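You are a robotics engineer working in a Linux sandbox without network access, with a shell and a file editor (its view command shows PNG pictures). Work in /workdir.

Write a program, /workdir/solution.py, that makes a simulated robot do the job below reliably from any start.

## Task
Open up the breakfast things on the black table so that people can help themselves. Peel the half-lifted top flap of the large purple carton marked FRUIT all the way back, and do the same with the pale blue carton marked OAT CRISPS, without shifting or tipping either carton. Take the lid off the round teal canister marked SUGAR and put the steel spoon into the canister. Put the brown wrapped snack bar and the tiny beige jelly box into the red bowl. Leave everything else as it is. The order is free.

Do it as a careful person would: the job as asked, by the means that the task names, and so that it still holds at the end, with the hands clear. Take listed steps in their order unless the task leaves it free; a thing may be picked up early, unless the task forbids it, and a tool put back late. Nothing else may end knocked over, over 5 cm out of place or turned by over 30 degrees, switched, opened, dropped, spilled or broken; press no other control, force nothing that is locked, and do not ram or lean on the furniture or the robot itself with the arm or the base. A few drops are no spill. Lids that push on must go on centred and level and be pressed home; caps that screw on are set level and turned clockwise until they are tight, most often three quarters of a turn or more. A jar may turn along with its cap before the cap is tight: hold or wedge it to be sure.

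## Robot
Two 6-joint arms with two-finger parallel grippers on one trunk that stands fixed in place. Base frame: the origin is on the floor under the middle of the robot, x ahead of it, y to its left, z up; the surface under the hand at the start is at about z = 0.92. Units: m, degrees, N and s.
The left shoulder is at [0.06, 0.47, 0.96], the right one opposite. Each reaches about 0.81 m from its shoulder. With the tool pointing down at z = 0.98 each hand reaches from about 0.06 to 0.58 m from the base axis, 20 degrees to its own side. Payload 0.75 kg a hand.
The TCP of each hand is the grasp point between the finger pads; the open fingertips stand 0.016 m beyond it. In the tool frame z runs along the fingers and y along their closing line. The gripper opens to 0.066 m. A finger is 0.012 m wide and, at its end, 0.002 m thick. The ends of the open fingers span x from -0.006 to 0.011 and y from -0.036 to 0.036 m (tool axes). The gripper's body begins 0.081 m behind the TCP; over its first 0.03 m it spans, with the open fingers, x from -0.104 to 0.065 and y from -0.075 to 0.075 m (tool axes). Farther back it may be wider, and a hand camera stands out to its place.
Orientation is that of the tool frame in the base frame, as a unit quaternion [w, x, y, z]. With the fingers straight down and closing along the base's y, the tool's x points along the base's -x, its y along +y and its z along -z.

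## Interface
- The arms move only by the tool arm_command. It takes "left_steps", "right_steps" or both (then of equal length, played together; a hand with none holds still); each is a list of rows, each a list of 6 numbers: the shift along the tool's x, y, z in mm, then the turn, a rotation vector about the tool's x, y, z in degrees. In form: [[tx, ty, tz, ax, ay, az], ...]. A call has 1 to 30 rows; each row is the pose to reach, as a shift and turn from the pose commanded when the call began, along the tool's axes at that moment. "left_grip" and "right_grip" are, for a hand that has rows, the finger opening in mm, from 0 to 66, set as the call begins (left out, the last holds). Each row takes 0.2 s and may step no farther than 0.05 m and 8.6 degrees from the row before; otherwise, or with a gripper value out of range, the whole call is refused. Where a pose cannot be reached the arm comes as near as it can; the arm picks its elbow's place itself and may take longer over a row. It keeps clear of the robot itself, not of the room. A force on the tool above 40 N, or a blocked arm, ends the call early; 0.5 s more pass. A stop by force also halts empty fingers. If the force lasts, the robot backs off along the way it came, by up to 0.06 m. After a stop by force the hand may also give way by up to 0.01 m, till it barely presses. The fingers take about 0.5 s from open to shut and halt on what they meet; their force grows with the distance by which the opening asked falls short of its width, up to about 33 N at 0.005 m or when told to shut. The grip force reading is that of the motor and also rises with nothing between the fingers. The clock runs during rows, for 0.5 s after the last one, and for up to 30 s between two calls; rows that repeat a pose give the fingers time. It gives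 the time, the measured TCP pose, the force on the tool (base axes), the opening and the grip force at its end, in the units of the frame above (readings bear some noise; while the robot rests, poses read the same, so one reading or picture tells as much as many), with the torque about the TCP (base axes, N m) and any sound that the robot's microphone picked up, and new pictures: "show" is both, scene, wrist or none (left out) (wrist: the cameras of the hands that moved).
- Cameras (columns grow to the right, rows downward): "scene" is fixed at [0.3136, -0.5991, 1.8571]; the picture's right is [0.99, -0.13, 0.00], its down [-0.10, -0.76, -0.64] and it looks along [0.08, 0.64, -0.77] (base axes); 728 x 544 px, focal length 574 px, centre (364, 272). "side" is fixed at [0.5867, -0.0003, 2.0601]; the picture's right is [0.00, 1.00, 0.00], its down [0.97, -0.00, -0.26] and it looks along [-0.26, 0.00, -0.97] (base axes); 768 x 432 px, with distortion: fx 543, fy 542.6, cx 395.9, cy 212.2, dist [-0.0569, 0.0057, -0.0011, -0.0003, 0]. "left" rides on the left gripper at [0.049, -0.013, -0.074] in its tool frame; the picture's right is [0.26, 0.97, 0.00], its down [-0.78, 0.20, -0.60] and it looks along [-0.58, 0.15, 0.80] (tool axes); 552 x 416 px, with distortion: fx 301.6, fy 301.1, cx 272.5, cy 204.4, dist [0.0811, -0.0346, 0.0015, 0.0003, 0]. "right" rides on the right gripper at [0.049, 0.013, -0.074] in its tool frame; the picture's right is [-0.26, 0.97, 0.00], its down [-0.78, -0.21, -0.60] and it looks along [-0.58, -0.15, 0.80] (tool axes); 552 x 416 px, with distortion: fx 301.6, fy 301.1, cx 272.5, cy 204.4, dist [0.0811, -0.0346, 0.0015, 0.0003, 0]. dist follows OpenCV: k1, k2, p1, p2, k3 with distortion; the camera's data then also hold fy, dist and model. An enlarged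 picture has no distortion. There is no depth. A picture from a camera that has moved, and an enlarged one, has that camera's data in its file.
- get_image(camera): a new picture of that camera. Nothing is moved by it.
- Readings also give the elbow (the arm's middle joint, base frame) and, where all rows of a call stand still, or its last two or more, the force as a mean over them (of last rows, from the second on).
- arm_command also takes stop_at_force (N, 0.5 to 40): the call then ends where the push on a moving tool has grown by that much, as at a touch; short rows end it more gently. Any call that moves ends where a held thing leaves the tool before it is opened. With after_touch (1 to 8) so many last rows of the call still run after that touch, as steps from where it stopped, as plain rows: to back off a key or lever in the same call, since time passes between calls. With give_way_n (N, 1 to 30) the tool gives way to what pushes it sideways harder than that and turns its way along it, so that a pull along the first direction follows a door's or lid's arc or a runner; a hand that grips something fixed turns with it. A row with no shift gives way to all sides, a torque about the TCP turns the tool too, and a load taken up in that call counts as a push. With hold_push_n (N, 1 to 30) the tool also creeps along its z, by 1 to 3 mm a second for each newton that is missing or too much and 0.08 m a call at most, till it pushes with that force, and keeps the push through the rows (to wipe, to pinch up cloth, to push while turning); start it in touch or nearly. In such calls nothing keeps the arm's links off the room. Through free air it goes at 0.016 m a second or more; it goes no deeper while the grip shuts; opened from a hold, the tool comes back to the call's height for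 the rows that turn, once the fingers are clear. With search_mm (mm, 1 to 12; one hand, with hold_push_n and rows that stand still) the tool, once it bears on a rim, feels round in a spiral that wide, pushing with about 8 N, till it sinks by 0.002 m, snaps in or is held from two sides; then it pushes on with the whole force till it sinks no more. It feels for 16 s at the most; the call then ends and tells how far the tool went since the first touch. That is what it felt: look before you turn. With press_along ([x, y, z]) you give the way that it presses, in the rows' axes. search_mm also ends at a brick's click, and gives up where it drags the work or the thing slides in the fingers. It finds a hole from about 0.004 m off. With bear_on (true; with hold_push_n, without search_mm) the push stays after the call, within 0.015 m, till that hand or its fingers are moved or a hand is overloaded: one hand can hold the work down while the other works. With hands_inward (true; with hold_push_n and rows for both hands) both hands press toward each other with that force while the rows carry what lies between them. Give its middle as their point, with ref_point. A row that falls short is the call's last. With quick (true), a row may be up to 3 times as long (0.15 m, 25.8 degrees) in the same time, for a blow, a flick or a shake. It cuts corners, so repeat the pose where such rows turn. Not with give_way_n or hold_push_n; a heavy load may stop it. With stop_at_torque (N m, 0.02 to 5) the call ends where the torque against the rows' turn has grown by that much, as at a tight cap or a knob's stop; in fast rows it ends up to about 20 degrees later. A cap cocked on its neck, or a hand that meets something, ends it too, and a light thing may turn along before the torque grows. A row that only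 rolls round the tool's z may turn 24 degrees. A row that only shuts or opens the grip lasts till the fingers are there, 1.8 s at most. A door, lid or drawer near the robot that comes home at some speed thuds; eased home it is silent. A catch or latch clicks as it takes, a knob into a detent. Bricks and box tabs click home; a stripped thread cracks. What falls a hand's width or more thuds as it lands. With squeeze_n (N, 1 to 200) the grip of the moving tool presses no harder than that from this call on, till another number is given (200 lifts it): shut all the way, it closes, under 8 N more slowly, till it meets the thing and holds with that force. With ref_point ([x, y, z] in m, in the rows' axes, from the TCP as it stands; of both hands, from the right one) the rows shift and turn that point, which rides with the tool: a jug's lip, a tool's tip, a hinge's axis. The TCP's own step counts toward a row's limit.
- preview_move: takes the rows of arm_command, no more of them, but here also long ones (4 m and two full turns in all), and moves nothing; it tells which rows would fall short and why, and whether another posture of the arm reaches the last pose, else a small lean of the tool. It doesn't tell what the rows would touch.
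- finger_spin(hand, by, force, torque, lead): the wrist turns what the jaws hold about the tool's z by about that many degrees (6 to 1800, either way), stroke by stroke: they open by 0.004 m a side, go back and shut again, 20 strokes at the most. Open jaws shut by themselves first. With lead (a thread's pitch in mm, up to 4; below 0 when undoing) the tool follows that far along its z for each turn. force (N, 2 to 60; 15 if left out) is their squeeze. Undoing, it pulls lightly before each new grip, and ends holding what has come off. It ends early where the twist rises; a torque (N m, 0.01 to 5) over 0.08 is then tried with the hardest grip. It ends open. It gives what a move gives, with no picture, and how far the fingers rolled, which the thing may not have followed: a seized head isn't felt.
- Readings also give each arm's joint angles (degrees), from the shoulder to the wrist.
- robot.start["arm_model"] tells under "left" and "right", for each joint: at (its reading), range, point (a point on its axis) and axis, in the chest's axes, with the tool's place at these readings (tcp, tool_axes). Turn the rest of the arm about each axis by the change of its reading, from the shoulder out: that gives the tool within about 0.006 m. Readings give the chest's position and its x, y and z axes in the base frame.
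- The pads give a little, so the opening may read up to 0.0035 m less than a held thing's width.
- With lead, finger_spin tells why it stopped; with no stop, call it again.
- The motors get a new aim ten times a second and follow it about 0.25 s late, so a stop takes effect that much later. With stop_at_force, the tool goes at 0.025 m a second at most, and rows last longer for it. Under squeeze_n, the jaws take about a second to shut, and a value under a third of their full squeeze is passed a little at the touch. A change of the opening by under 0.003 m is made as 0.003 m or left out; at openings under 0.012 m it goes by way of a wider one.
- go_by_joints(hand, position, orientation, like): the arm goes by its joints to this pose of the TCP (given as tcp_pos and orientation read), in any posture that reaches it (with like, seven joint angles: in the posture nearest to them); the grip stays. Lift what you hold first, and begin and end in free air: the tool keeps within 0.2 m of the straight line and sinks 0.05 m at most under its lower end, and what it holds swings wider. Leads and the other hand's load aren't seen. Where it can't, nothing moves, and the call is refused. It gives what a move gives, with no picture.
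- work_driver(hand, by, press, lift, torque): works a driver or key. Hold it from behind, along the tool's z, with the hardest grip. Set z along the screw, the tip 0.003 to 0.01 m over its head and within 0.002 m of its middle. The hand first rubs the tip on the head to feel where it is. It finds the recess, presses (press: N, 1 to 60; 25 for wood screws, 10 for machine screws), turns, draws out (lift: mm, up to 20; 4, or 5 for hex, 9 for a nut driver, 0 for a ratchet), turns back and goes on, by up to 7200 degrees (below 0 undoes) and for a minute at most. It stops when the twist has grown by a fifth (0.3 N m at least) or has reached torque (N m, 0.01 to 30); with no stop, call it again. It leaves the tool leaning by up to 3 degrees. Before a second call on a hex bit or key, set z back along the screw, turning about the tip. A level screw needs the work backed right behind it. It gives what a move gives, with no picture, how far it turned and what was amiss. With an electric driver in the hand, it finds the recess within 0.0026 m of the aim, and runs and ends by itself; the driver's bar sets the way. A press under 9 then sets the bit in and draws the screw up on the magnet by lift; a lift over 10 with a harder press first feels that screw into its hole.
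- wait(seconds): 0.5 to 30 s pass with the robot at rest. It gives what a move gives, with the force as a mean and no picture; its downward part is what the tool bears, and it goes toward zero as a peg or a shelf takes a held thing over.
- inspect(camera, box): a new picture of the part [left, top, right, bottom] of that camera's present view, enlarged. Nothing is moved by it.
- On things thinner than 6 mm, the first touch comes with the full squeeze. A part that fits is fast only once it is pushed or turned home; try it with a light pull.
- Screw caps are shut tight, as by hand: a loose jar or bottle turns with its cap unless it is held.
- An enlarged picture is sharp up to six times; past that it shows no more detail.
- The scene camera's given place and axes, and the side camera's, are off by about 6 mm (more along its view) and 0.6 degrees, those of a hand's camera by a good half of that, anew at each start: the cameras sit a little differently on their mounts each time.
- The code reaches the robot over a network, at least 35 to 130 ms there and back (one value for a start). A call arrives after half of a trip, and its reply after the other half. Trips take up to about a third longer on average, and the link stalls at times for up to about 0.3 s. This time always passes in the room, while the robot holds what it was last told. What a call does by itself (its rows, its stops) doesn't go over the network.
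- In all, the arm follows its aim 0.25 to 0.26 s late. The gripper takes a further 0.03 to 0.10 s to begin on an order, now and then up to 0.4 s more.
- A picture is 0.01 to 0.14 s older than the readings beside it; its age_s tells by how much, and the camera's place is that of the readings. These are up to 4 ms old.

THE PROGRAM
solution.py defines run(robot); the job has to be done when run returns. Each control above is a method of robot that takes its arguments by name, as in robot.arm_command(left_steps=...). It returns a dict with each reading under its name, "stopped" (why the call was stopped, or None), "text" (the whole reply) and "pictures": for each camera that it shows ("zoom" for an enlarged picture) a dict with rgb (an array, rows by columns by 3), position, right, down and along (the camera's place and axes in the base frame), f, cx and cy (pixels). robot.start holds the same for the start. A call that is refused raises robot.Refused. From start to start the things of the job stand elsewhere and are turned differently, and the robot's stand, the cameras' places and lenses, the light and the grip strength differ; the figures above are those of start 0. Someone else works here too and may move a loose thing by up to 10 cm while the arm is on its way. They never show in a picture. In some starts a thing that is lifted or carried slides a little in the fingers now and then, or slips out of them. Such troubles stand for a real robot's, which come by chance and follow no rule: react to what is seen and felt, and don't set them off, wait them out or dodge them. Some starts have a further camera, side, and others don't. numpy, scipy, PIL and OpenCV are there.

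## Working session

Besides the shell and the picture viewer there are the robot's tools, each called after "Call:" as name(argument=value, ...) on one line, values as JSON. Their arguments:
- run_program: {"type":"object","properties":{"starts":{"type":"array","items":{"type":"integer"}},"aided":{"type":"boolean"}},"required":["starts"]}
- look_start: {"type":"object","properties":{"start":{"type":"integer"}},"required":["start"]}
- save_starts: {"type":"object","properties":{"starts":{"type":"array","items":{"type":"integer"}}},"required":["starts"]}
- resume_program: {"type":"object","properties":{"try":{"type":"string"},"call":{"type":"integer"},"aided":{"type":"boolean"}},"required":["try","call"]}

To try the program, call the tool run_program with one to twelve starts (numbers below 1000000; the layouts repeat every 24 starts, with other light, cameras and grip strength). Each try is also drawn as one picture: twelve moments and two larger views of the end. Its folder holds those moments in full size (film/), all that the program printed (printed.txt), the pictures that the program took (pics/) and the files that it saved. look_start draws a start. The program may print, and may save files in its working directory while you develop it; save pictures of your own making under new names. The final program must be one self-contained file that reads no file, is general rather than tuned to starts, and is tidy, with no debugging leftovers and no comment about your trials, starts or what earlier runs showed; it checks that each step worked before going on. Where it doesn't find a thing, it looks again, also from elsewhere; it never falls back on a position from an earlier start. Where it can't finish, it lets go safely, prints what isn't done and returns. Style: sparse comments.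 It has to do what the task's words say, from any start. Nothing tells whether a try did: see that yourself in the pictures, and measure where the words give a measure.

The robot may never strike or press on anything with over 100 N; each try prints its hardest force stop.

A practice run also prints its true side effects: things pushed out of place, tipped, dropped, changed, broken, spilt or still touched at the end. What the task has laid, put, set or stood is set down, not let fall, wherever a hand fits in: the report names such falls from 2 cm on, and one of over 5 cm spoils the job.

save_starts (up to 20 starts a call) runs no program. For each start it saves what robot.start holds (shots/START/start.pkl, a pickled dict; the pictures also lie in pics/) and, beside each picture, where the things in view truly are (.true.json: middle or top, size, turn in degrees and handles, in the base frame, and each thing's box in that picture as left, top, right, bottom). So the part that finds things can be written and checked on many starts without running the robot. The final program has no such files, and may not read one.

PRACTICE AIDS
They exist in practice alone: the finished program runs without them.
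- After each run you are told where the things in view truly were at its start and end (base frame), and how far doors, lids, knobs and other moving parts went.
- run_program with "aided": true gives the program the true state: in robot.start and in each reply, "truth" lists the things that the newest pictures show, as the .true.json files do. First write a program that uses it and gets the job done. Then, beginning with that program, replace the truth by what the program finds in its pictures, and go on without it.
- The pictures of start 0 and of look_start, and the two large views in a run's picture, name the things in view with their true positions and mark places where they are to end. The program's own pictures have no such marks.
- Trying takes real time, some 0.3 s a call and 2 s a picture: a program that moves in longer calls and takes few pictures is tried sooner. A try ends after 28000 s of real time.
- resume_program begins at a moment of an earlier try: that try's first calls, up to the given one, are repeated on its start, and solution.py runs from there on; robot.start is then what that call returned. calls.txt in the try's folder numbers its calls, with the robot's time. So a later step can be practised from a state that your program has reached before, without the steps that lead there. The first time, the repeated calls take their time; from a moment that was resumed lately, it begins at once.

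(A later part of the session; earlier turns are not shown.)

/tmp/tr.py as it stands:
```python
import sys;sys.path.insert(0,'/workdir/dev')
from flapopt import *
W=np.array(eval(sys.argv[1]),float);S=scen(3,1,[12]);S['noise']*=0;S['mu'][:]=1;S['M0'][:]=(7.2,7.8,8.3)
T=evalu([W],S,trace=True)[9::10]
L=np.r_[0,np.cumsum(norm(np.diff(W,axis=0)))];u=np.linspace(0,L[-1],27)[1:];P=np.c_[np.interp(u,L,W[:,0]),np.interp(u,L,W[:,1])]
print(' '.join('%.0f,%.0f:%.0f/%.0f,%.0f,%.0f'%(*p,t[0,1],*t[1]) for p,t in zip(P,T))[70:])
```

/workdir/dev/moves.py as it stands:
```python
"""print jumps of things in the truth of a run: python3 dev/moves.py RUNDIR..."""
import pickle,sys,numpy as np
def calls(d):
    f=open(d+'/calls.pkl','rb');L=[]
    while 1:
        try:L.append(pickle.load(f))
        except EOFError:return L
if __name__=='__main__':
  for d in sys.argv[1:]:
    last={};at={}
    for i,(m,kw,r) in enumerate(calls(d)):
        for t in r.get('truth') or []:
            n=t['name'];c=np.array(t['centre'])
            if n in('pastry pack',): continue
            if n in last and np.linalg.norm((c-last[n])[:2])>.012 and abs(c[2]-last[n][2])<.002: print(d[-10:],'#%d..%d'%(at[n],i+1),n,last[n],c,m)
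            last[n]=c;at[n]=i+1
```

View /workdir/runs/031_start10/film.png

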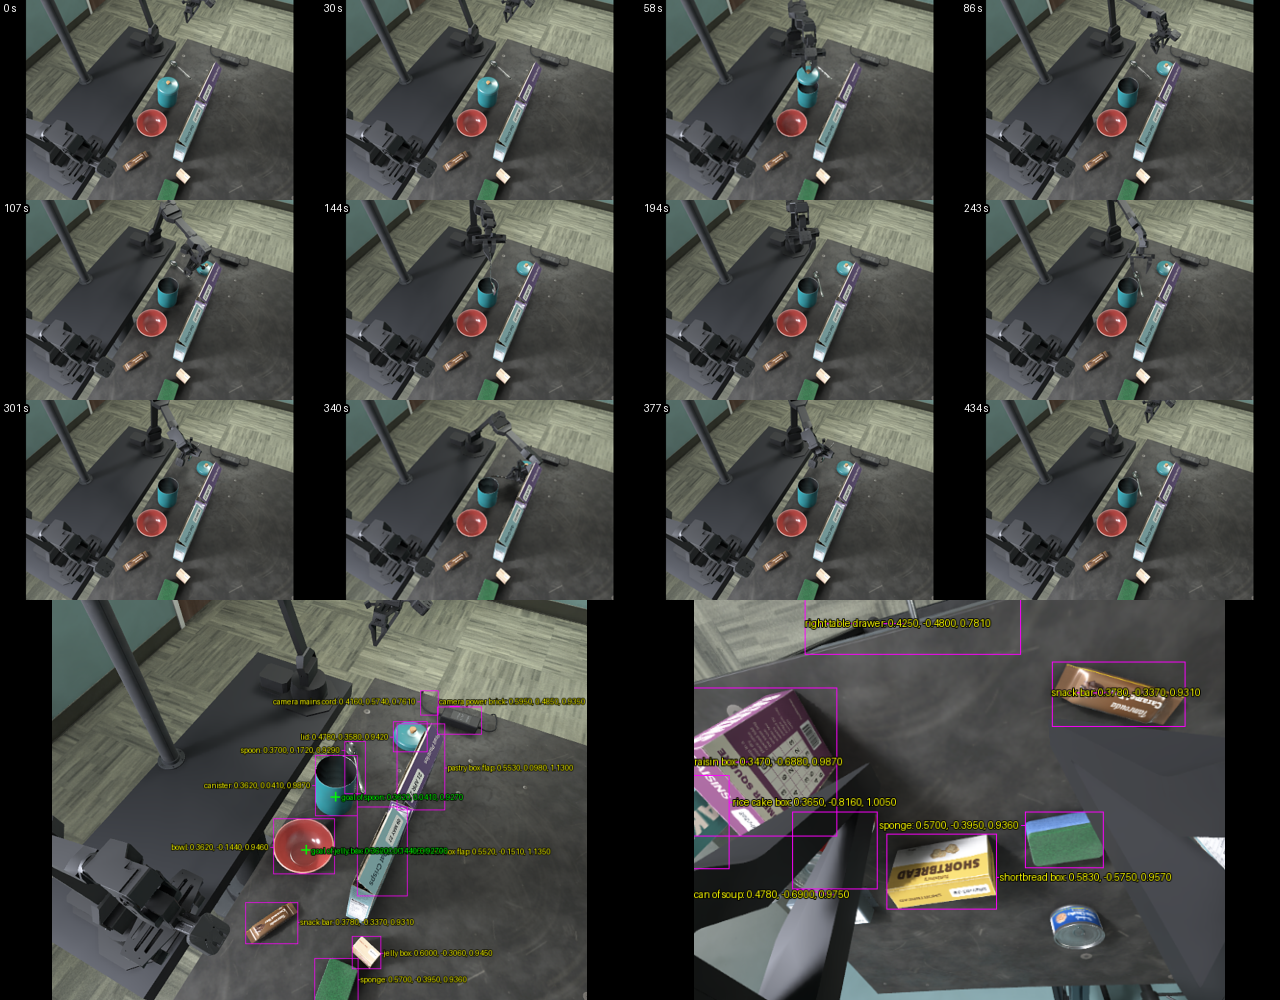

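```bash
cd /workdir && cat src/h_plan.py && cat dev/tr.py
```

```text
# ---------------------------------------------------------------- plans

def stretch_cost(q):
    """A nearly straight arm moves less truly and feels less."""
    return max(0, 55 - q[2] / DEG) ** 2 / 900


def flap_tip(axes):
    """The foremost upper and lower corner of the fingertips while the shut hand lies on its side."""
    corners = [max(finger(0, side, [0]), key=lambda corner: axes[0] @ corner + abs(corner[1])) for side in (-1, 1)]
    return sorted(corners, key=lambda corner: -axes[2] @ corner)


def flap_line(carton):
    """The way of the fingertips, as x and z from the hinge, and the hand's pitch. The flap rides up on them by its tuck tab,
    as a push nearer to the hinge would tip the carton, and they grow steeper so as not to lift it by the tab."""
    width = carton.size[0]
    return [(-width - 0.085, 0.06, 24), (-width - 0.025, 0.012, 14), (0.013 - width, 0.0125, 14), (0.018 - width, width - 0.023, 15),
            (-0.02, width - 0.012, 19), (-0.005, width - 0.0068, 24), (0.008, width - 0.0072, 28),
            (width - 0.027, width - 0.017, 29), (width - 0.016, 0.022, 31), (width - 0.022, 0.01, 33)]


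def flap_poses(arm, carton, style):
    (y, azimuth), poses = style, []
    for x, z, pitch in flap_line(carton):
        axes = pointing(azimuth, pitch * DEG, arm.side * np.pi / 2)
        poses.append((carton.world([x + carton.size[0] / 2, y, z + carton.size[2]]) - axes @ flap_tip(axes)[0], axes))
    return poses


def flap_style(arm, carton):
    """Where along the flap the finger works, and from which side."""
    planner = copy(arm)
    planner.things = {**arm.things, carton.name: replace(carton, flap=FLAP_OPEN)}
    side = np.sign(arm.shoulder[1] - carton.pos[1])
    options = [(3 * y + 0.2 * share, (y * side, arm.bearing(carton.pos) * share))
               for y, share in product((0.02, 0.04, 0.055), (0, 0.35, 0.7, 1))]

    def extra(style):
        path = [planner.solve(*pose) for pose in flap_poses(arm, carton, style)]
        cost = squeeze_cost(planner.clearance(path, hand_balls(0), (carton.name,)), 0.003, 0.02)
        return cost if cost == np.inf else cost + stretch_cost(path[-2])
    return cheapest(options, extra)[0]


def backed_off(pos, axes):
    """A pose higher up and farther back, in the plane between the jaws."""
    return pos + (UP - axes[2, 1] * axes[:, 1] - axes[:, 2]) * 0.036, axes


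@dataclass
class Hold:
    """A way to take a thing: TCP and tool axes in its frame, the axes once the jaws have squared it up, and its width."""
    point: np.ndarray
    axes: np.ndarray
    squared: np.ndarray
    width: float

    def poses(self, thing):
        """The pose above the thing and the pose at it."""
        pose = thing.world(self.point), rot(2, thing.yaw) @ self.axes
        return backed_off(*pose), pose

    def placed(self, pos, axes):
        return pos + axes @ self.point, axes @ self.squared

    def left(self, thing, pos, axes):
        """The thing as the tool leaves it at this pose."""
        frame = axes @ self.squared.T
        return replace(thing, pos=pos - frame @ self.point, yaw=np.arctan2(frame[1, 0], frame[0, 0]))

    def load(self, thing):
        points = np.vstack(thing.shells())
        return (points[::len(points) // 40 + 1] - self.point) @ self.squared

    @property
    def opening(self):
        return min(WIDE, self.width + 0.028)


def span(size, point, axes):
    """How far the jaws must open to pass round a box on their way to this pose."""
    x, y, z = ((np.array(list(product(*np.linspace([-0.5, -0.5, 0], [0.5, 0.5, 1], 9).T))) * size - point) @ axes).T
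    passed = (z < TIP_Z + 0.003) & (abs(x - TIP_X) < 0.012 + 0.348 * (TIP_Z - z))
    return 2 * (abs(y) - 0.094 * (TIP_Z - z))[passed].max()


def holds(thing, goal):
    """Ways to take a thing, each with a cost."""
    tilts, skews, liked = np.arange(-44, 45, 11), [(0, 0)], 0
    if thing.name == 'lid':
        spots, floor = [(0, 0, 0.036)], 0.0265
        ways = [(angle, 0.021, 0) for angle in range(0, 180, 20)]
    elif thing.name == 'spoon':
        spots, floor, ways = [(-0.05, 0, 0.0055), (-0.02, 0, 0.0085), (0.005, 0, 0.012)], 0, [(0, 0.01, 0)]
        skews = [(0, 0), (-12, 0), (12, 0), (-22, 0), (22, 0), (0, -6), (0, 6)]
        if goal == 'canister':
            spots, tilts, liked = spots[:1], np.arange(-42, 1, 7), -21
    else:
        length, width, height = thing.size
        spots, floor, tilts = [(0, 0, max(height - 0.014, height / 2))], 0.002, np.arange(-66, 67, 11)
        ways = [(0, width, 0.6 * (width > 0.04))] + [(90, length, 0.6)] * (length < 0.06)
        skews = list(product((0, -9, 9, -18, 18, -27, 27), (0, -8, 8, -18, 18)))
    options = []
    for spot, (angle, width, cost), flip, tilt, (twist, lean) in product(spots, ways, (0, np.pi), tilts, skews):
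        squared = rot(2, angle * DEG) @ rot(1, np.pi + tilt * DEG) @ rot(2, flip)
        axes = rot(2, twist * DEG) @ squared @ rot(0, lean * DEG)
        point = spot - axes[:, 2] * (TIP_Z - min(0.011, spot[2]))
        corners = np.vstack([finger(width, side, [0]) for side in (-1, 1)]) @ axes.T + point
        point[2] += max(0, floor - corners[:, 2].min())
        need = max(width, span(thing.size, point, axes)) if thing.name == 'jelly' else width
        if need < WIDE - 0.005:
            cost += ((tilt - liked) / 55) ** 2 + abs(twist) / 40 + abs(lean) / 20 + 200 * max(0, need - 0.054)
            options.append((cost, Hold(point, axes, squared, need)))
    return options


def bowl_floor(bowl, points):
    """Height of the bowl's inside under each point."""
    radius, height = PROFILES['bowl'][:-1].T
    return bowl.pos[2] + np.interp(norm((points - bowl.pos)[:, :2]) + 0.0035, radius, np.maximum(height + 0.003, 0.007))


def rests_in_bowl(thing, bowl, other):
    """Places for a thing in the bowl: in the middle, or beside what is there. Each is a cost and a way down."""
    if other:
        apart = (other.size[1] + thing.size[1]) / 2 + 0.003
        spots = [(other.yaw + flip, other.world([0, side * apart, 0])) for flip in (0, np.pi) for side in (-1, 1)]
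    else:
        spots = [(yaw, bowl.pos) for yaw in np.arange(0, 360, 15) * DEG]
    options = []
    for yaw, pos in spots:
        points = replace(thing, pos=pos * [1, 1, 0], yaw=yaw).outline()
        pos = np.r_[pos[:2], (bowl_floor(bowl, points) - points[:, 2]).max() - 0.004 * bool(other and thing.name == 'jelly')]
        options.append((15 * norm((pos - bowl.pos)[:2]), [(pos + UP * 0.06, rot(2, yaw)), (pos, rot(2, yaw))]))
    return options


def rests_on_table(arm, thing, points, clutter):
    """The freest places on the table. A thing that is to be taken up again needs room for the hand as well."""
    balls = [(0, height, PROFILES['lid'][0, 0]) for height in (0.005, 0.045)]
    if thing.size:
        balls = [(share * thing.size[0], 0.01, 0.03) for share in (-0.35, 0, 0.35)] + [(-0.07 * (thing.name == 'spoon'), 0.085, 0.07)]
    crowding = []
    for _, height, radius in balls:
        cost = 25 * clutter * (height < 0.05)
        for name, other in arm.things.items():
            if name != thing.name:
                gap = other.gap(points.reshape(-1, 3) + UP * height).reshape(clutter.shape) - radius
                cost = cost + 2 * np.clip(1 - gap / (0.05 if name in ('spoon', 'bowl') else 0.03), 0, 2) ** 2 + 99 * (gap < 0.008)
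        crowding.append(cost)
    options, cell = [], norm(points[0, 1] - points[0, 0])
    for yaw in np.arange(0, 360, 20) * DEG:
        frame = rot(2, yaw)
        cost = np.max([ndimage.shift(each, -ball[0] * frame[:2, 0] / cell, order=0, cval=99) for ball, each in zip(balls, crowding)], 0)
        cost += norm((points - thing.pos)[..., :2]) + 40 * np.maximum(0, norm(points - arm.shoulder) - 0.5)
        for _ in range(5):
            spot = points.reshape(-1, 3)[cost.argmin()]
            if cost.min() < 12:
                options.append((cost.min(), [(spot + UP * 0.06, frame), (spot, frame)]))
            cost[norm(points - spot) < 0.025] = 99
    return options


def rests_in_canister(canister):
    """Ways for the spoon to go in upright, with room on the side to which it may droop, and to end leaning on its tip."""
    options, tip = [], np.array([SIZES['spoon'][0] / 2, 0, 0.012])
    for spin, side, lean in product(np.arange(0, 360, 15), (0, -45, 45, -90, 90, 180), (26, 18)):
        upright, away = rot(2, spin * DEG) @ rot(1, np.pi / 2), rot(2, (spin + 180 + side) * DEG)
        tips = canister.pos + UP * 0.165 + upright[:, 2] * 0.02, canister.pos + UP * 0.009 - away[:, 0] * 0.021
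        frames = [turn(away[:, 1] * angle * DEG) @ upright for angle in (4, lean)]
        options.append((abs(side) / 400 + (26 - lean) / 50, [(point - axes @ tip, axes) for point, axes in zip(tips, frames)]))
    return options


def best_rest(arm, thing, hold, rests, touch):
    """The tool's poses above and at the best of the rests, and its cost."""
    load, hand = hold.load(thing), hand_balls(hold.width + 0.01)
    load = np.c_[load, np.zeros(len(load))]
    options = []
    for cost, way in rests:
        poses = [hold.placed(*pose) for pose in way]
        path = [arm.solve(*pose) for pose in poses]
        if all(q is not None for q in path):
            options.append((cost + 0.08 * abs(path[1][3]) + 0.03 * abs(path[1][5]) + 0.2 * norm(path[1] - path[0]) + stretch_cost(path[1]), poses))

    def extra(poses):
        path = [arm.solve(*pose) for pose in poses_between(*poses, 3)]
        return squeeze_cost(min(arm.clearance(path, hand, touch[1:]), arm.clearance(path, load, touch) + 0.005), 0.002, 0.015)
    return cheapest(options, extra)


def best_hold(arm, thing, rests, touch):
    """The best hold for taking a thing to one of the rests."""
    planner = copy(arm)
    planner.things = {name: other for name, other in arm.things.items() if name != thing.name}
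    options = []
    for cost, hold in holds(thing, touch[0]):
        path = [arm.solve(*pose) for pose in hold.poses(thing)]
        if all(q is not None for q in path):
            options.append((cost + 0.08 * abs(path[1][3]) + 0.04 * abs(path[1][5]) + 0.2 * norm(path[1] - path[0]) + stretch_cost(path[1]), hold))
    least, own = min((cost for cost, _ in rests), default=0), ('table', thing.name, thing.inside)

    def extra(hold):
        poses = hold.poses(thing)
        squared = hold.left(thing, *poses[1]).outline()
        gaps = [other.gap(squared).min() + 0.005 for name, other in planner.things.items() if name not in own]
        cost = squeeze_cost(min(arm.room(poses_between(*poses, 2), hand_balls(hold.opening), own), *gaps), 0.003, 0.02)
        return cost if cost == np.inf else cost + best_rest(planner, thing, hold, rests, touch)[1] - least
    return cheapest(options, extra)[0]
"""python3 dev/tr.py 016_start0 'jelly' A B : calls A..B with the truth of one thing"""
import sys;sys.path.insert(0,'/workdir/dev')
from moves import *
d='/workdir/runs/'+sys.argv[1];L=calls(d);nm=sys.argv[2];a,b=int(sys.argv[3]),int(sys.argv[4])
f=lambda v,k=1000:','.join('%d'%round(x*k) for x in v)
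for i in range(a-1,min(b,len(L))):
    m,kw,r=L[i]
    if m!='arm_command': print(i+1,'pic',kw['camera'][:2]) if kw['camera'] in('left','right') else 0;continue
    h='left' if 'left_steps' in kw else 'right'
    T=[t for t in r.get('truth') or [] if t['name'].startswith(nm) and (nm.endswith('flap') or 'flap' not in t['name'])]
    t=T[0] if T else None
    tt='' if not t else ('piv %s a%.0f'%(f(t['pivot']),t['now']) if 'pivot' in t else '%s y%d t%d'%(f(t['centre']),t['yaw'],t.get('tilt',0)))
    print(i+1,'n%d'%len(kw[h+'_steps']),f(r[h+'_tcp_pos']),'F'+f(r[h+'_force'],1),('g%.1f/%s>'%(kw[h+'_grip'],kw.get('squeeze_n','')) if h+'_grip' in kw else '')+'o%.1f f%.1f'%(r[h+'_opening']*1000,r[h+'_grasp_force']),'|',tt,'STOP' if r['stopped'] else '')
```

```bash
cd /workdir && cat src/f_arm.py
```

```text
class Setback(Exception):
    """A step did not go as planned and has to be begun again."""


class Impasse(Setback):
    """A step cannot be done as things stand."""


class FixedCamera:
    spread = np.r_[[0.6 * DEG] * 3, [0.008] * 3]
    drift = np.zeros(6)

    def __init__(self, name):
        self.name, self.error = name, np.zeros(6)

    def reading(self, view):
        return view.origin, view.axes

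    def place(self, reading, error):
        return reading[0] + error[3:], reading[1] @ turn(error[:3]).T


class Arm:
    """An arm with its camera. Its error is six joint offsets, a shift of the hand, and a turn and a shift of the lens."""
    spread = np.r_[np.array([1, 0.5, 0.5, 3, 2, 2.5]) * DEG, 0.003, 0.004, 0.003, [0.35 * DEG] * 3, [0.0008] * 3]
    drift = np.r_[np.array([0.05, 0.05, 0.07, 0.1, 0.1, 0.1]) * DEG, [0.0004] * 3, np.zeros(6)]

    def __init__(self, robot, name, things):
        start = robot.start
        self.robot, self.name, self.things = robot, name, things
        self.shoulder = np.add(start['chest position'], start['arm_model'][name]['point'][1])
        self.side = np.sign(self.shoulder[1])
        self.error, self.load = np.zeros(15), None
        self.note(start)
        self.home, self.aim, self.bias = self.read, self.read, np.zeros(6)
        pos, axes = forward(self.shoulder, self.read)[:2]
        view = View(start['pictures'][name])
        self.lens, self.lens_axes = (view.origin - pos) @ axes, view.axes @ axes
        view.origin, view.axes = self.lens, self.lens_axes
        for side in (-1, 1):
            view.hidden |= view.region(finger(WIDE, side), 0.003)
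        self.window = view

    def note(self, reply):
        w, *xyz = reply[f'{self.name}_orientation']
        self.read = inverse(self.shoulder, np.array(reply[f'{self.name}_tcp_pos']), Rotation.from_quat([*xyz, w]).as_matrix())
        self.opening = reply[f'{self.name}_opening']

    def base(self, error=None):
        error = self.error if error is None else error
        return error[6:9] + forward(self.shoulder, self.home)[0] - forward(0, self.home + error[:6])[0]

    @property
    def joints(self):
        return self.read + self.error[:6]

    @property
    def pose(self):
        return forward(self.base(), self.joints)[:2]

    def reading(self, view):
        axes = view.axes.T @ self.lens_axes
        return inverse(self.shoulder, view.origin - axes @ self.lens, axes)

    def place(self, reading, error):
        pos, axes = forward(self.base(error), reading + error[:6])[:2]
        axes = axes @ turn(error[9:12])
        return pos + axes @ (self.lens + error[12:]), self.lens_axes @ axes.T

    def find_lens(self, views):
        """Find where the camera sits on the hand from the edges of the open fingers."""
        view, tone = self.window, np.mean([each.tone for each in views], axis=0)
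        lines = []
        for side in (-1, 1):
            corners = finger(WIDE, side, (0, 0.032, 0.045))
            lines += [np.linspace(corners[a], corners[b], 14)[1:-1] for a, b in ((8, 0), (0, 2), (3, 7))]
        points = np.vstack(lines)
        along = np.repeat([np.subtract(*view.project(line[[0, -1]])) for line in lines], 12, axis=0)
        across = along[:, ::-1] * [1, -1] / norm(along)[:, None]
        for step, blur in ((0.0015, 2.5), (0.0002, 0.7)):
            soft = cv2.GaussianBlur(tone, (0, 0), blur)
            shifts = self.error[12:] + step * np.array(list(product(range(-7, 8), repeat=3)))
            pixels = view.project(points - shifts[:, None])
            slope = norm(view.sample(soft, pixels + across * (blur + 0.5)) - view.sample(soft, pixels - across * (blur + 0.5)))
            self.error[12:] = shifts[np.sqrt(slope).mean(1).argmax()]

    def balls(self, q, hand=None, base=None):
        """Centres and radii of balls that fill the arm, its hand and its load."""
        hand = self.hand() if hand is None else hand
        base = self.base() if base is None else base
        pos, axes, elbow, wrist = forward(base, q)
        share = np.arange(1, 9)[:, None] / 8
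        links = np.vstack([base + share * (elbow - base), elbow + share * (wrist - elbow)])
        return np.vstack([hand[:, :3] @ axes.T + pos, links]), np.r_[hand[:, 3], np.full(len(links), 0.04)]

    def hand(self):
        load = [] if self.load is None else [np.c_[self.load, np.zeros(len(self.load))]]
        return np.vstack([hand_balls(self.opening), *load])

    def solve(self, pos, axes):
        """Joint angles for this pose, or None if it is out of reach."""
        q = inverse(self.base(), pos, axes)
        read = q - self.error[:6]
        return q if ((read > JOINT_RANGE[0]) & (read < JOINT_RANGE[1])).all() else None

    def clearance(self, path, hand=None, touch=()):
        """The least gap along a path of joint angles. Fingers and load may touch the things named, or the table."""
        if any(q is None for q in path):
            return -1.0
        hand, base = self.hand() if hand is None else hand, self.base()
        points, radii = (np.concatenate(part) for part in zip(*(self.balls(q, hand, base) for q in path)))
        near = points[:, 2] < TABLE + 0.36
        points, radii = points[near], radii[near]
        x, y, z = points.T
        gaps = {name: thing.gap(points) for name, thing in self.things.items()}
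        gaps.update(table=np.where(x > 0.2, z - TABLE, 1), clutter=np.maximum(y - WORK_AREA[0, 1], z - TABLE - 0.17))
        return min((gap - radii)[(radii > 0) | (name not in touch)].min(initial=0.08) for name, gap in gaps.items())

    def room(self, poses, hand=None, touch=()):
        return self.clearance([self.solve(*pose) for pose in poses], hand, touch)

    def sight(self, pos, axes, points, skip):
        """The share of the points that the camera would see from this pose, past the open fingers and the things."""
        local = (points - pos) @ axes
        seen = (self.window.sample(self.window.hidden, self.window.project(local), 1)[0] < 0.5) & (self.window.depth(local) > 0.05)
        rays = np.linspace(points, pos + axes @ self.lens, 16)[1:].reshape(-1, 3)
        for name, thing in self.things.items():
            if name not in skip:
                seen &= (thing.gap(rays) > 0.004).reshape(15, -1).all(0)
        return seen.mean()

    def vantage(self, points, choices, skip=(), ranges=(0.22, 0.29, 0.36)):
        """The posture with the best view of the points, among choices of tool axes that are given with a cost."""
        middle, options = (points.min(0) + points.max(0)) / 2, []
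        for (cost, axes), distance, slant in product(choices, ranges, (0.25, 0.45)):
            pos = middle - axes @ (self.lens + distance * np.array([-slant, 0.1 * self.side, 1]) / np.hypot(1, slant))
            q = self.solve(pos, axes)
            if q is not None:
                options.append((cost + distance + 0.03 * norm(q - self.joints), (pos, axes)))
        pose, _ = cheapest(options, lambda pose: 2 - 2 * self.sight(*pose, points, skip) if self.room([pose]) > 0.03 else np.inf)
        if pose is None:
            raise Setback(f'no place to look from for the {self.name} arm')
        return self.solve(*pose)

    def bearing(self, point):
        return np.arctan2(*(point - self.shoulder)[1::-1])

    def lag(self, way):
        """How far the command must lead each joint to turn it this way. The shoulder's friction grows with its load."""
        pos, _, elbow, wrist = forward(0, self.read)
        lever = norm((0.36 * elbow + 0.43 * wrist + 0.21 * pos)[:2])
        return self.bias + (0.17 - np.array([0.3, 0.4 + 5 * lever, 1.05, 0.35, 0.4, 0.3]) * (way < 0)) * DEG

    def play(self, path, rest=1, grip=None, **options):
        """One call through these joint angles, after rows that take up the joints' play. Returns why it was stopped."""
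        start, way = self.read, path[-1] - self.joints
        lead = np.clip(self.aim - start, self.lag(-1) - 0.4 * DEG, self.lag(1) + 0.4 * DEG)
        lead = np.where(abs(way) > 0.25 * DEG, self.lag(way), lead)
        aims = [*np.linspace(self.aim, start + lead, int(abs(start + lead - self.aim).max() / (1.5 * DEG) + 1.6))[1:],
                *(q - self.error[:6] + lead for q in path)]
        pos0, axes0 = forward(0, self.aim)[:2]
        rows = [np.r_[(pos - pos0) @ axes0 * 1000, turn_vector(axes0.T @ axes) / DEG].tolist()
                for pos, axes, *_ in (forward(0, aim) for aim in aims)]
        options[f'{self.name}_steps'] = rows + rows[-1:] * rest
        if grip is not None:
            options[f'{self.name}_grip'] = float(np.clip(grip, 0, WIDE) * 1000)
        reply = self.robot.arm_command(**options)
        self.note(reply)
        if reply['stopped'] or 'commanded pose' in reply['text'] or abs(aims[-1] - self.read).max() > 10 * DEG:
            self.aim = self.read
        else:
            self.aim, moved = aims[-1], self.read - start
            self.bias += 0.35 * np.clip(self.aim - self.read - self.lag(moved), -DEG, DEG) * (abs(moved) > 0.3 * DEG)
        return reply['stopped']

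    def move(self, path, **options):
        stopped = self.play(path, **options)
        if stopped:
            raise Setback(f'the {self.name} arm {stopped}')

    def sweep(self, between, stride, **options):
        """Follow between(share), which leads from the present joint angles to the goal, in rows of a safe length."""
        for _ in range(8):
            way = between()
            poses = [forward(0, way(share)) for share in np.linspace(0, 1, 25)]
            rows = int(24 * max(max(norm(a[0] - b[0]) / stride, norm(turn_vector(a[1].T @ b[1])) / (6.8 * DEG))
                                for a, b in zip(poses, poses[1:]))) + 1
            self.move([way(k / rows) for k in range(1, min(rows, 17) + 1)], **options)
            if rows <= 17:
                return

    def swing(self, goal, **options):
        def between():
            start = self.joints
            return lambda share: start + share * (goal - start)
        self.sweep(between, 0.045 if self.load is None else 0.03, **options)

    def line(self, goal, goal_axes=None, stride=0.025, **options):
        goal_axes = self.pose[1] if goal_axes is None else goal_axes

        def between():
            (pos, axes), base = self.pose, self.base()
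            spin = turn_vector(goal_axes @ axes.T)
            return lambda share: inverse(base, pos + share * (goal - pos), turn(share * spin) @ axes)
        if min(between()(share)[4] for share in np.linspace(0.1, 1, 10)) < 6 * DEG:
            raise Setback(f'the {self.name} wrist would pass its dead point')
        self.sweep(between, stride, **options)

    def glide(self, start, end, step, lag=1.0):
        """Go from pose to pose in short calls, which make up for the joints' lag. Returns the way left if held back."""
        length = norm(end[0] - start[0])
        along = (end[0] - start[0]) / max(length, 1e-9)
        for pose in poses_between(start, end, int(length / step) + 1)[1:]:
            before = self.pose[0]
            self.line(*pose, stride=step * 0.6)
            if (pose[0] - self.pose[0]) @ along > lag and (self.pose[0] - before) @ along < 0.0012:
                return norm(end[0] - self.pose[0])
        return 0.0

    def settle(self, pose, within):
        target = pose[0]
        for _ in range(3):
            if norm(self.pose[0] - pose[0]) > within:
                self.line(target, pose[1])
                target = target + (pose[0] - self.pose[0]) * 0.6

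    def sink(self, height):
        """Go on down to this height of the TCP, unless the fingers land on something first."""
        for step in (0.001, 0.003, 0.003):
            pos = self.pose[0]
            if pos[2] < height + 0.001:
                return
            self.line(np.r_[pos[:2], height - step])
            if step > 0.001 and self.pose[0][2] > pos[2] - 0.0005:
                return

    def nod(self, drop):
        """Lower the fingers by the wrist alone, which has the least play."""
        pos, axes = self.pose
        side = np.cross(UP, axes[:, 2])
        nodded = turn(side / norm(side) ** 2 * drop / HAND) @ axes
        self.move([inverse(self.base(), pos + HAND * (nodded - axes)[:, 2], nodded)])

    def grip(self, opening, force=200):
        """Set the fingers. A thing that shifts between them may end the call, so it is repeated."""
        for _ in range(3):
            if not self.play([self.joints], rest=4, grip=opening, squeeze_n=force):
                return

    def withdraw(self):
        pos, axes = self.pose
        moves = [(UP - axes[:, 2]) * 0.036, UP * 0.01 - axes[:, 2] * 0.055, UP * 0.06, UP * 0.03]
        ways = [poses_between((pos, axes), (pos + move, axes), 3)[1:] for move in moves]
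        gaps = [self.room(way) + self.room(way[-1:]) for way in ways]
        if self.room([(pos, axes)]) < 0.03 and max(gaps) > -1:
            self.line(*ways[np.argmax(gaps)][-1], stride=0.012)

    def raised(self, q):
        """Some postures above this one."""
        pos, axes = forward(self.base(), q)[:2]
        lifts = [(0, 0.06), (0, 0.13), (0.06, 0.06), (0.07, 0.16), (0.14, 0.12), (0.14, 0.24)]
        back = (self.shoulder - pos) * [1, 1, 0] / norm((self.shoulder - pos)[:2])
        found = [self.solve(pos + back * away + UP * rise, axes) for away, rise in lifts]
        return [each for each in found if each is not None]

    def route(self, goal):
        """The postures on the shortest way to the goal that keeps clear of the things."""
        start, hand = self.joints, hand_balls(WIDE) if self.load is None else self.hand()
        high = [(start + goal) / 2 * [1, 0, 0, 0, 1, 1] + [0, lean, bend, 0, 0, 0] for lean, bend in ((-0.3, 1.2), (-0.1, 0.8))]
        routes = [[start, *first, *middle, *last, goal] for first in [[]] + [[q] for q in self.raised(start)]
                  for middle in [[]] + [[q] for q in high] for last in [[]] + [[q] for q in self.raised(goal)]]
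        routes.sort(key=lambda route: sum(0.1 + norm(step * [3, 3, 2, 1, 1, 0.5]) for step in np.diff(route, axis=0)))
        needs = [min(0.035, self.clearance([q], hand) - 0.003) for q in (start, goal)]
        legs = {}

        def spare(a, b):
            key = a.tobytes() + b.tobytes()
            if key not in legs:
                need = min(needs[0] if a is start else 0.035, needs[1] if b is goal else 0.035)
                legs[key] = self.clearance(np.linspace(a, b, int(norm(b - a) / 0.06) + 3), hand) - need
            return legs[key]

        for slack in (0, 0.015):
            for route in routes:
                if all(spare(a, b) > -slack for a, b in zip(route, route[1:])):
                    return route[1:]
        raise Setback(f'no clear way for the {self.name} arm')

    def travel(self, goal):
        """Go to a posture around the things. An empty hand opens on the way."""
        if goal is None:
            raise Setback(f'a pose is out of reach of the {self.name} arm')
        for q in self.route(goal):
            self.swing(q, grip=WIDE if self.load is None else None)
```

```bash
cd /workdir && OMP_NUM_THREADS=1 python3 dev/tr.py 031_start10 spoon 80 215 | grep -v pic
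```

```text
80 n2 401,256,969 F13,-8,-2 g38.0/>o38.1 f0.1 | 342,276,929 y158 t0 
81 n3 400,256,967 F19,-11,2 o38.1 f0.1 | 342,276,929 y158 t0 
82 n3 399,257,962 F20,-10,3 o38.1 f0.0 | 342,276,929 y158 t0 
83 n3 398,257,957 F18,-12,1 o38.1 f0.1 | 342,276,929 y158 t0 
84 n3 397,258,952 F19,-12,1 o38.1 f0.0 | 342,276,929 y158 t0 
85 n3 396,258,949 F16,-11,2 o38.1 f0.1 | 342,276,929 y158 t0 
86 n4 397,258,942 F2,-1,6 o38.1 f0.1 | 342,276,929 y158 t0 
87 n4 395,258,940 F19,-12,2 o38.1 f0.1 | 342,276,929 y158 t0 
88 n3 395,259,936 F16,-10,1 o38.1 f0.1 | 342,276,929 y158 t0 
89 n2 395,259,934 F16,-8,2 o38.1 f0.1 | 342,276,929 y158 t0 
90 n5 395,260,935 F14,-10,2 g0.0/200>o9.9 f22.9 | 339,268,929 y168 t17 
91 n5 396,259,956 F-2,1,-10 o1.5 f23.2 | 340,271,948 y161 t86 
92 n5 396,258,957 F4,-2,-6 g0.0/5>o2.2 f6.0 | 341,270,942 y161 t87 
93 n6 407,254,1005 F-18,11,-6 o2.2 f6.0 | 357,266,968 y161 t91 
94 n5 407,254,1006 F-17,10,-7 g0.0/200>o1.5 f23.0 | 357,266,968 y161 t91 
97 n20 400,214,1257 F0,1,-8 o1.2 f22.8 | 418,175,1204 y-80 t68 
98 n11 324,246,1429 F2,0,-10 o1.2 f23.0 | 370,198,1406 y-49 t92 
99 n19 353,102,1311 F0,-1,9 o1.2 f23.1 | 398,61,1277 y-32 t150 
100 n10 351,46,1233 F-3,4,1 o1.2 f22.8 | 390,4,1194 y-49 t95 
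104 n3 348,44,1236 F-7,11,-13 o1.2 f23.0 | 387,2,1196 y-49 t95 
105 n5 348,44,1237 F0,-2,4 g0.0/2>o0.0 f18.1 | 376,174,929 y129 t17 STOP
106 n5 348,44,1236 F1,-2,2 g0.0/2>o0.0 f17.7 | 376,174,929 y129 t17 
107 n5 348,44,1236 F1,-1,2 g0.0/2>o0.0 f18.4 | 376,174,929 y129 t17 
108 n5 348,44,1236 F1,-1,2 g0.0/200>o0.0 f17.3 | 376,174,929 y129 t17 
109 n4 346,42,1229 F1,-4,6 o0.0 f17.9 | 376,174,929 y129 t17 
110 n4 350,42,1218 F-2,0,4 o0.0 f17.8 | 376,174,929 y129 t17 
111 n4 350,41,1208 F2,-1,7 o0.0 f17.9 | 376,174,929 y129 t17 
112 n4 351,37,1196 F0,0,4 o0.0 f18.0 | 376,174,929 y129 t17 
113 n4 353,35,1184 F2,-1,8 o0.0 f17.9 | 376,174,929 y129 t17 
114 n5 357,34,1170 F2,-2,8 o0.0 f18.1 | 376,174,929 y129 t17 
115 n4 358,32,1159 F0,1,4 o0.0 f17.6 | 376,174,929 y129 t17 
116 n3 359,30,1147 F1,0,5 o0.0 f17.5 | 376,174,929 y129 t17 
117 n3 360,26,1137 F2,-2,8 o0.0 f18.5 | 376,174,929 y129 t17 
118 n3 361,25,1124 F1,-2,7 o0.0 f18.4 | 376,174,929 y129 t17 
119 n3 362,24,1113 F1,1,6 o0.0 f17.7 | 376,174,929 y129 t17 
120 n3 364,22,1103 F-2,5,0 o0.0 f18.3 | 376,174,929 y129 t17 
124 n4 363,21,1098 F-4,8,-2 o0.0 f18.3 | 376,174,929 y129 t17 
125 n3 363,19,1094 F-4,8,-1 o0.0 f18.2 | 376,174,929 y129 t17 
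126 n3 364,17,1091 F2,-1,7 o0.0 f18.2 | 376,174,929 y129 t17 
127 n3 364,16,1090 F1,-1,6 o0.0 f18.2 | 376,174,929 y129 t17 
128 n4 364,16,1085 F-2,1,3 o0.0 f18.4 | 376,174,929 y129 t17 
129 n4 365,16,1081 F0,2,4 o0.0 f18.3 | 376,174,929 y129 t17 
130 n4 365,16,1076 F2,-1,7 o0.0 f18.1 | 376,174,929 y129 t17 
131 n5 365,16,1075 F1,2,5 g0.0/200>o0.0 f18.0 | 376,174,929 y129 t17 
132 n5 365,16,1074 F-2,3,2 g0.0/200>o0.0 f17.2 | 376,174,929 y129 t17 
133 n5 365,16,1074 F-2,5,1 g38.0/200>o38.1 f0.0 | 376,174,929 y129 t17 
134 n8 359,46,1136 F-1,0,-9 o38.1 f0.1 | 376,174,929 y129 t17 
135 n17 262,200,1417 F-2,-2,-13 g66.0/>o66.0 f0.0 | 376,174,929 y129 t17 
136 n18 294,110,1199 F-11,18,-21 g66.0/>o66.0 f0.1 | 376,174,929 y129 t17 
140 n17 330,130,1206 F9,-13,12 g66.0/>o66.0 f0.0 | 376,174,929 y129 t17 
144 n19 319,103,1217 F-9,16,-18 g66.0/>o66.0 f0.1 | 376,174,929 y129 t17 
145 n14 309,82,1220 F-3,8,-7 g66.0/>o66.0 f0.0 | 376,174,929 y129 t17 
149 n19 216,205,1073 F3,-11,7 g66.0/>o66.0 f0.0 | 376,174,929 y129 t17 
153 n19 298,211,1047 F-10,7,-7 g66.0/>o66.0 f0.1 | 376,174,929 y129 t17 
154 n10 358,227,1042 F-12,6,-6 g66.0/>o66.0 f0.1 | 376,174,929 y129 t17 
158 n4 356,197,992 F2,0,8 g66.0/>o66.0 f0.1 | 376,174,929 y129 t17 
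162 n3 355,198,990 F14,-6,1 o66.0 f0.1 | 376,174,929 y129 t17 
163 n4 355,194,981 F0,2,6 o66.0 f0.1 | 376,174,929 y129 t17 
164 n3 357,191,972 F3,0,8 o66.0 f0.0 | 376,174,929 y129 t17 
165 n3 359,187,962 F2,2,6 o66.0 f0.0 | 376,174,929 y129 t17 
169 n2 358,186,960 F6,-1,6 g38.0/>o38.1 f0.2 | 376,174,929 y129 t17 
170 n3 358,186,955 F1,1,7 o38.1 f0.1 | 376,174,929 y129 t17 
171 n4 358,184,952 F0,1,7 o38.1 f0.1 | 376,174,929 y129 t17 
172 n3 359,182,948 F3,1,8 o38.1 f0.1 | 376,174,929 y129 t17 
173 n3 359,180,943 F0,1,6 o38.1 f0.0 | 376,174,929 y129 t17 
174 n3 359,179,939 F-1,2,4 o38.1 f0.0 | 376,174,929 y129 t17 
175 n4 361,177,934 F1,1,5 o38.1 f0.1 | 376,174,929 y129 t17 
176 n3 358,175,930 F-2,2,2 o38.1 f0.0 | 376,174,929 y129 t17 
177 n5 359,174,930 F0,0,5 g0.0/200>o5.0 f22.8 | 372,171,932 y119 t48 
178 n5 362,174,951 F-1,-1,-12 o1.5 f23.3 | 372,170,955 y124 t92 
179 n5 361,174,952 F2,-3,-8 g0.0/5>o2.2 f5.6 | 372,170,956 y124 t92 
180 n5 355,201,992 F3,-5,-9 o2.2 f5.6 | 363,195,998 y124 t92 
181 n5 355,201,993 F4,-2,-6 g0.0/200>o1.5 f23.0 | 363,196,998 y124 t92 
184 n5 315,246,1052 F12,-8,2 o1.5 f23.0 | 319,237,1058 y124 t92 
185 n19 308,312,1051 F-9,7,-10 o1.5 f23.7 | 299,312,1042 y35 t74 
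186 n18 318,401,1135 F-8,8,-10 o1.5 f23.4 | 313,413,1119 y-75 t104 
187 n6 313,420,1170 F-8,10,-11 o1.5 f23.0 | 311,432,1153 y-90 t93 
188 n8 387,399,1007 F1,-3,6 o1.5 f23.0 | 382,417,992 y-90 t92 
189 n2 386,400,1006 F3,-2,5 o1.5 f23.2 | 380,418,991 y-90 t92 
190 n3 386,400,997 F2,-3,6 o1.5 f23.1 | 380,418,982 y-90 t92 
191 n3 386,400,988 F2,-1,6 o1.5 f23.3 | 379,418,974 y-90 t92 
192 n3 387,399,976 F3,-3,5 o1.5 f23.1 | 380,417,962 y-90 t92 
193 n3 387,398,973 F3,-3,6 o1.5 f22.8 | 380,417,959 y-90 t92 
194 n3 386,399,968 F2,-1,6 o1.5 f23.0 | 380,418,954 y-90 t92 
195 n3 387,399,965 F1,-3,6 o1.5 f23.1 | 380,418,951 y-90 t92 
196 n4 386,400,959 F2,-3,6 o1.5 f22.8 | 380,419,945 y-90 t92 
197 n3 387,400,956 F-1,-1,5 o1.5 f23.2 | 380,419,943 y-90 t92 
198 n4 388,399,956 F-1,-1,13 o1.5 f22.5 | 381,419,942 y-91 t91 
199 n5 389,399,955 F5,-5,23 o1.5 f22.8 | 382,419,942 y-91 t90 
200 n6 390,399,955 F6,-6,18 g0.0/200>o1.5 f23.0 | 383,419,941 y-92 t90 
201 n9 383,375,1016 F0,2,-9 o1.5 f23.1 | 377,393,1001 y-91 t92 
204 n9 386,284,1000 F-16,14,-5 o1.5 f22.6 | 380,299,994 y-51 t91 
205 n3 385,285,998 F17,-17,2 o1.5 f23.1 | 379,300,992 y-50 t91 
206 n3 385,285,992 F16,-16,2 o1.5 f23.4 | 379,300,985 y-50 t91 
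207 n5 385,286,978 F1,-1,4 o1.5 f22.7 | 378,301,972 y-50 t91 
208 n3 386,286,969 F2,-2,5 o1.5 f22.8 | 379,300,963 y-50 t91 
209 n3 385,287,964 F4,-3,6 o1.5 f23.0 | 378,301,958 y-50 t91 
210 n3 386,286,962 F1,-1,5 o1.5 f22.9 | 378,301,956 y-50 t92 
211 n4 386,287,956 F2,-3,5 o1.5 f22.6 | 378,301,950 y-50 t92 
212 n3 386,285,953 F1,-2,4 o1.5 f23.5 | 379,300,947 y-50 t92 
213 n3 387,286,948 F3,-4,7 o1.5 f22.8 | 379,300,942 y-50 t92 
214 n3 387,286,948 F6,-6,14 o1.5 f22.7 | 379,300,942 y-50 t92 
215 n5 387,286,947 F10,-12,21 o1.5 f23.2 | 379,300,941 y-50 t91 
```

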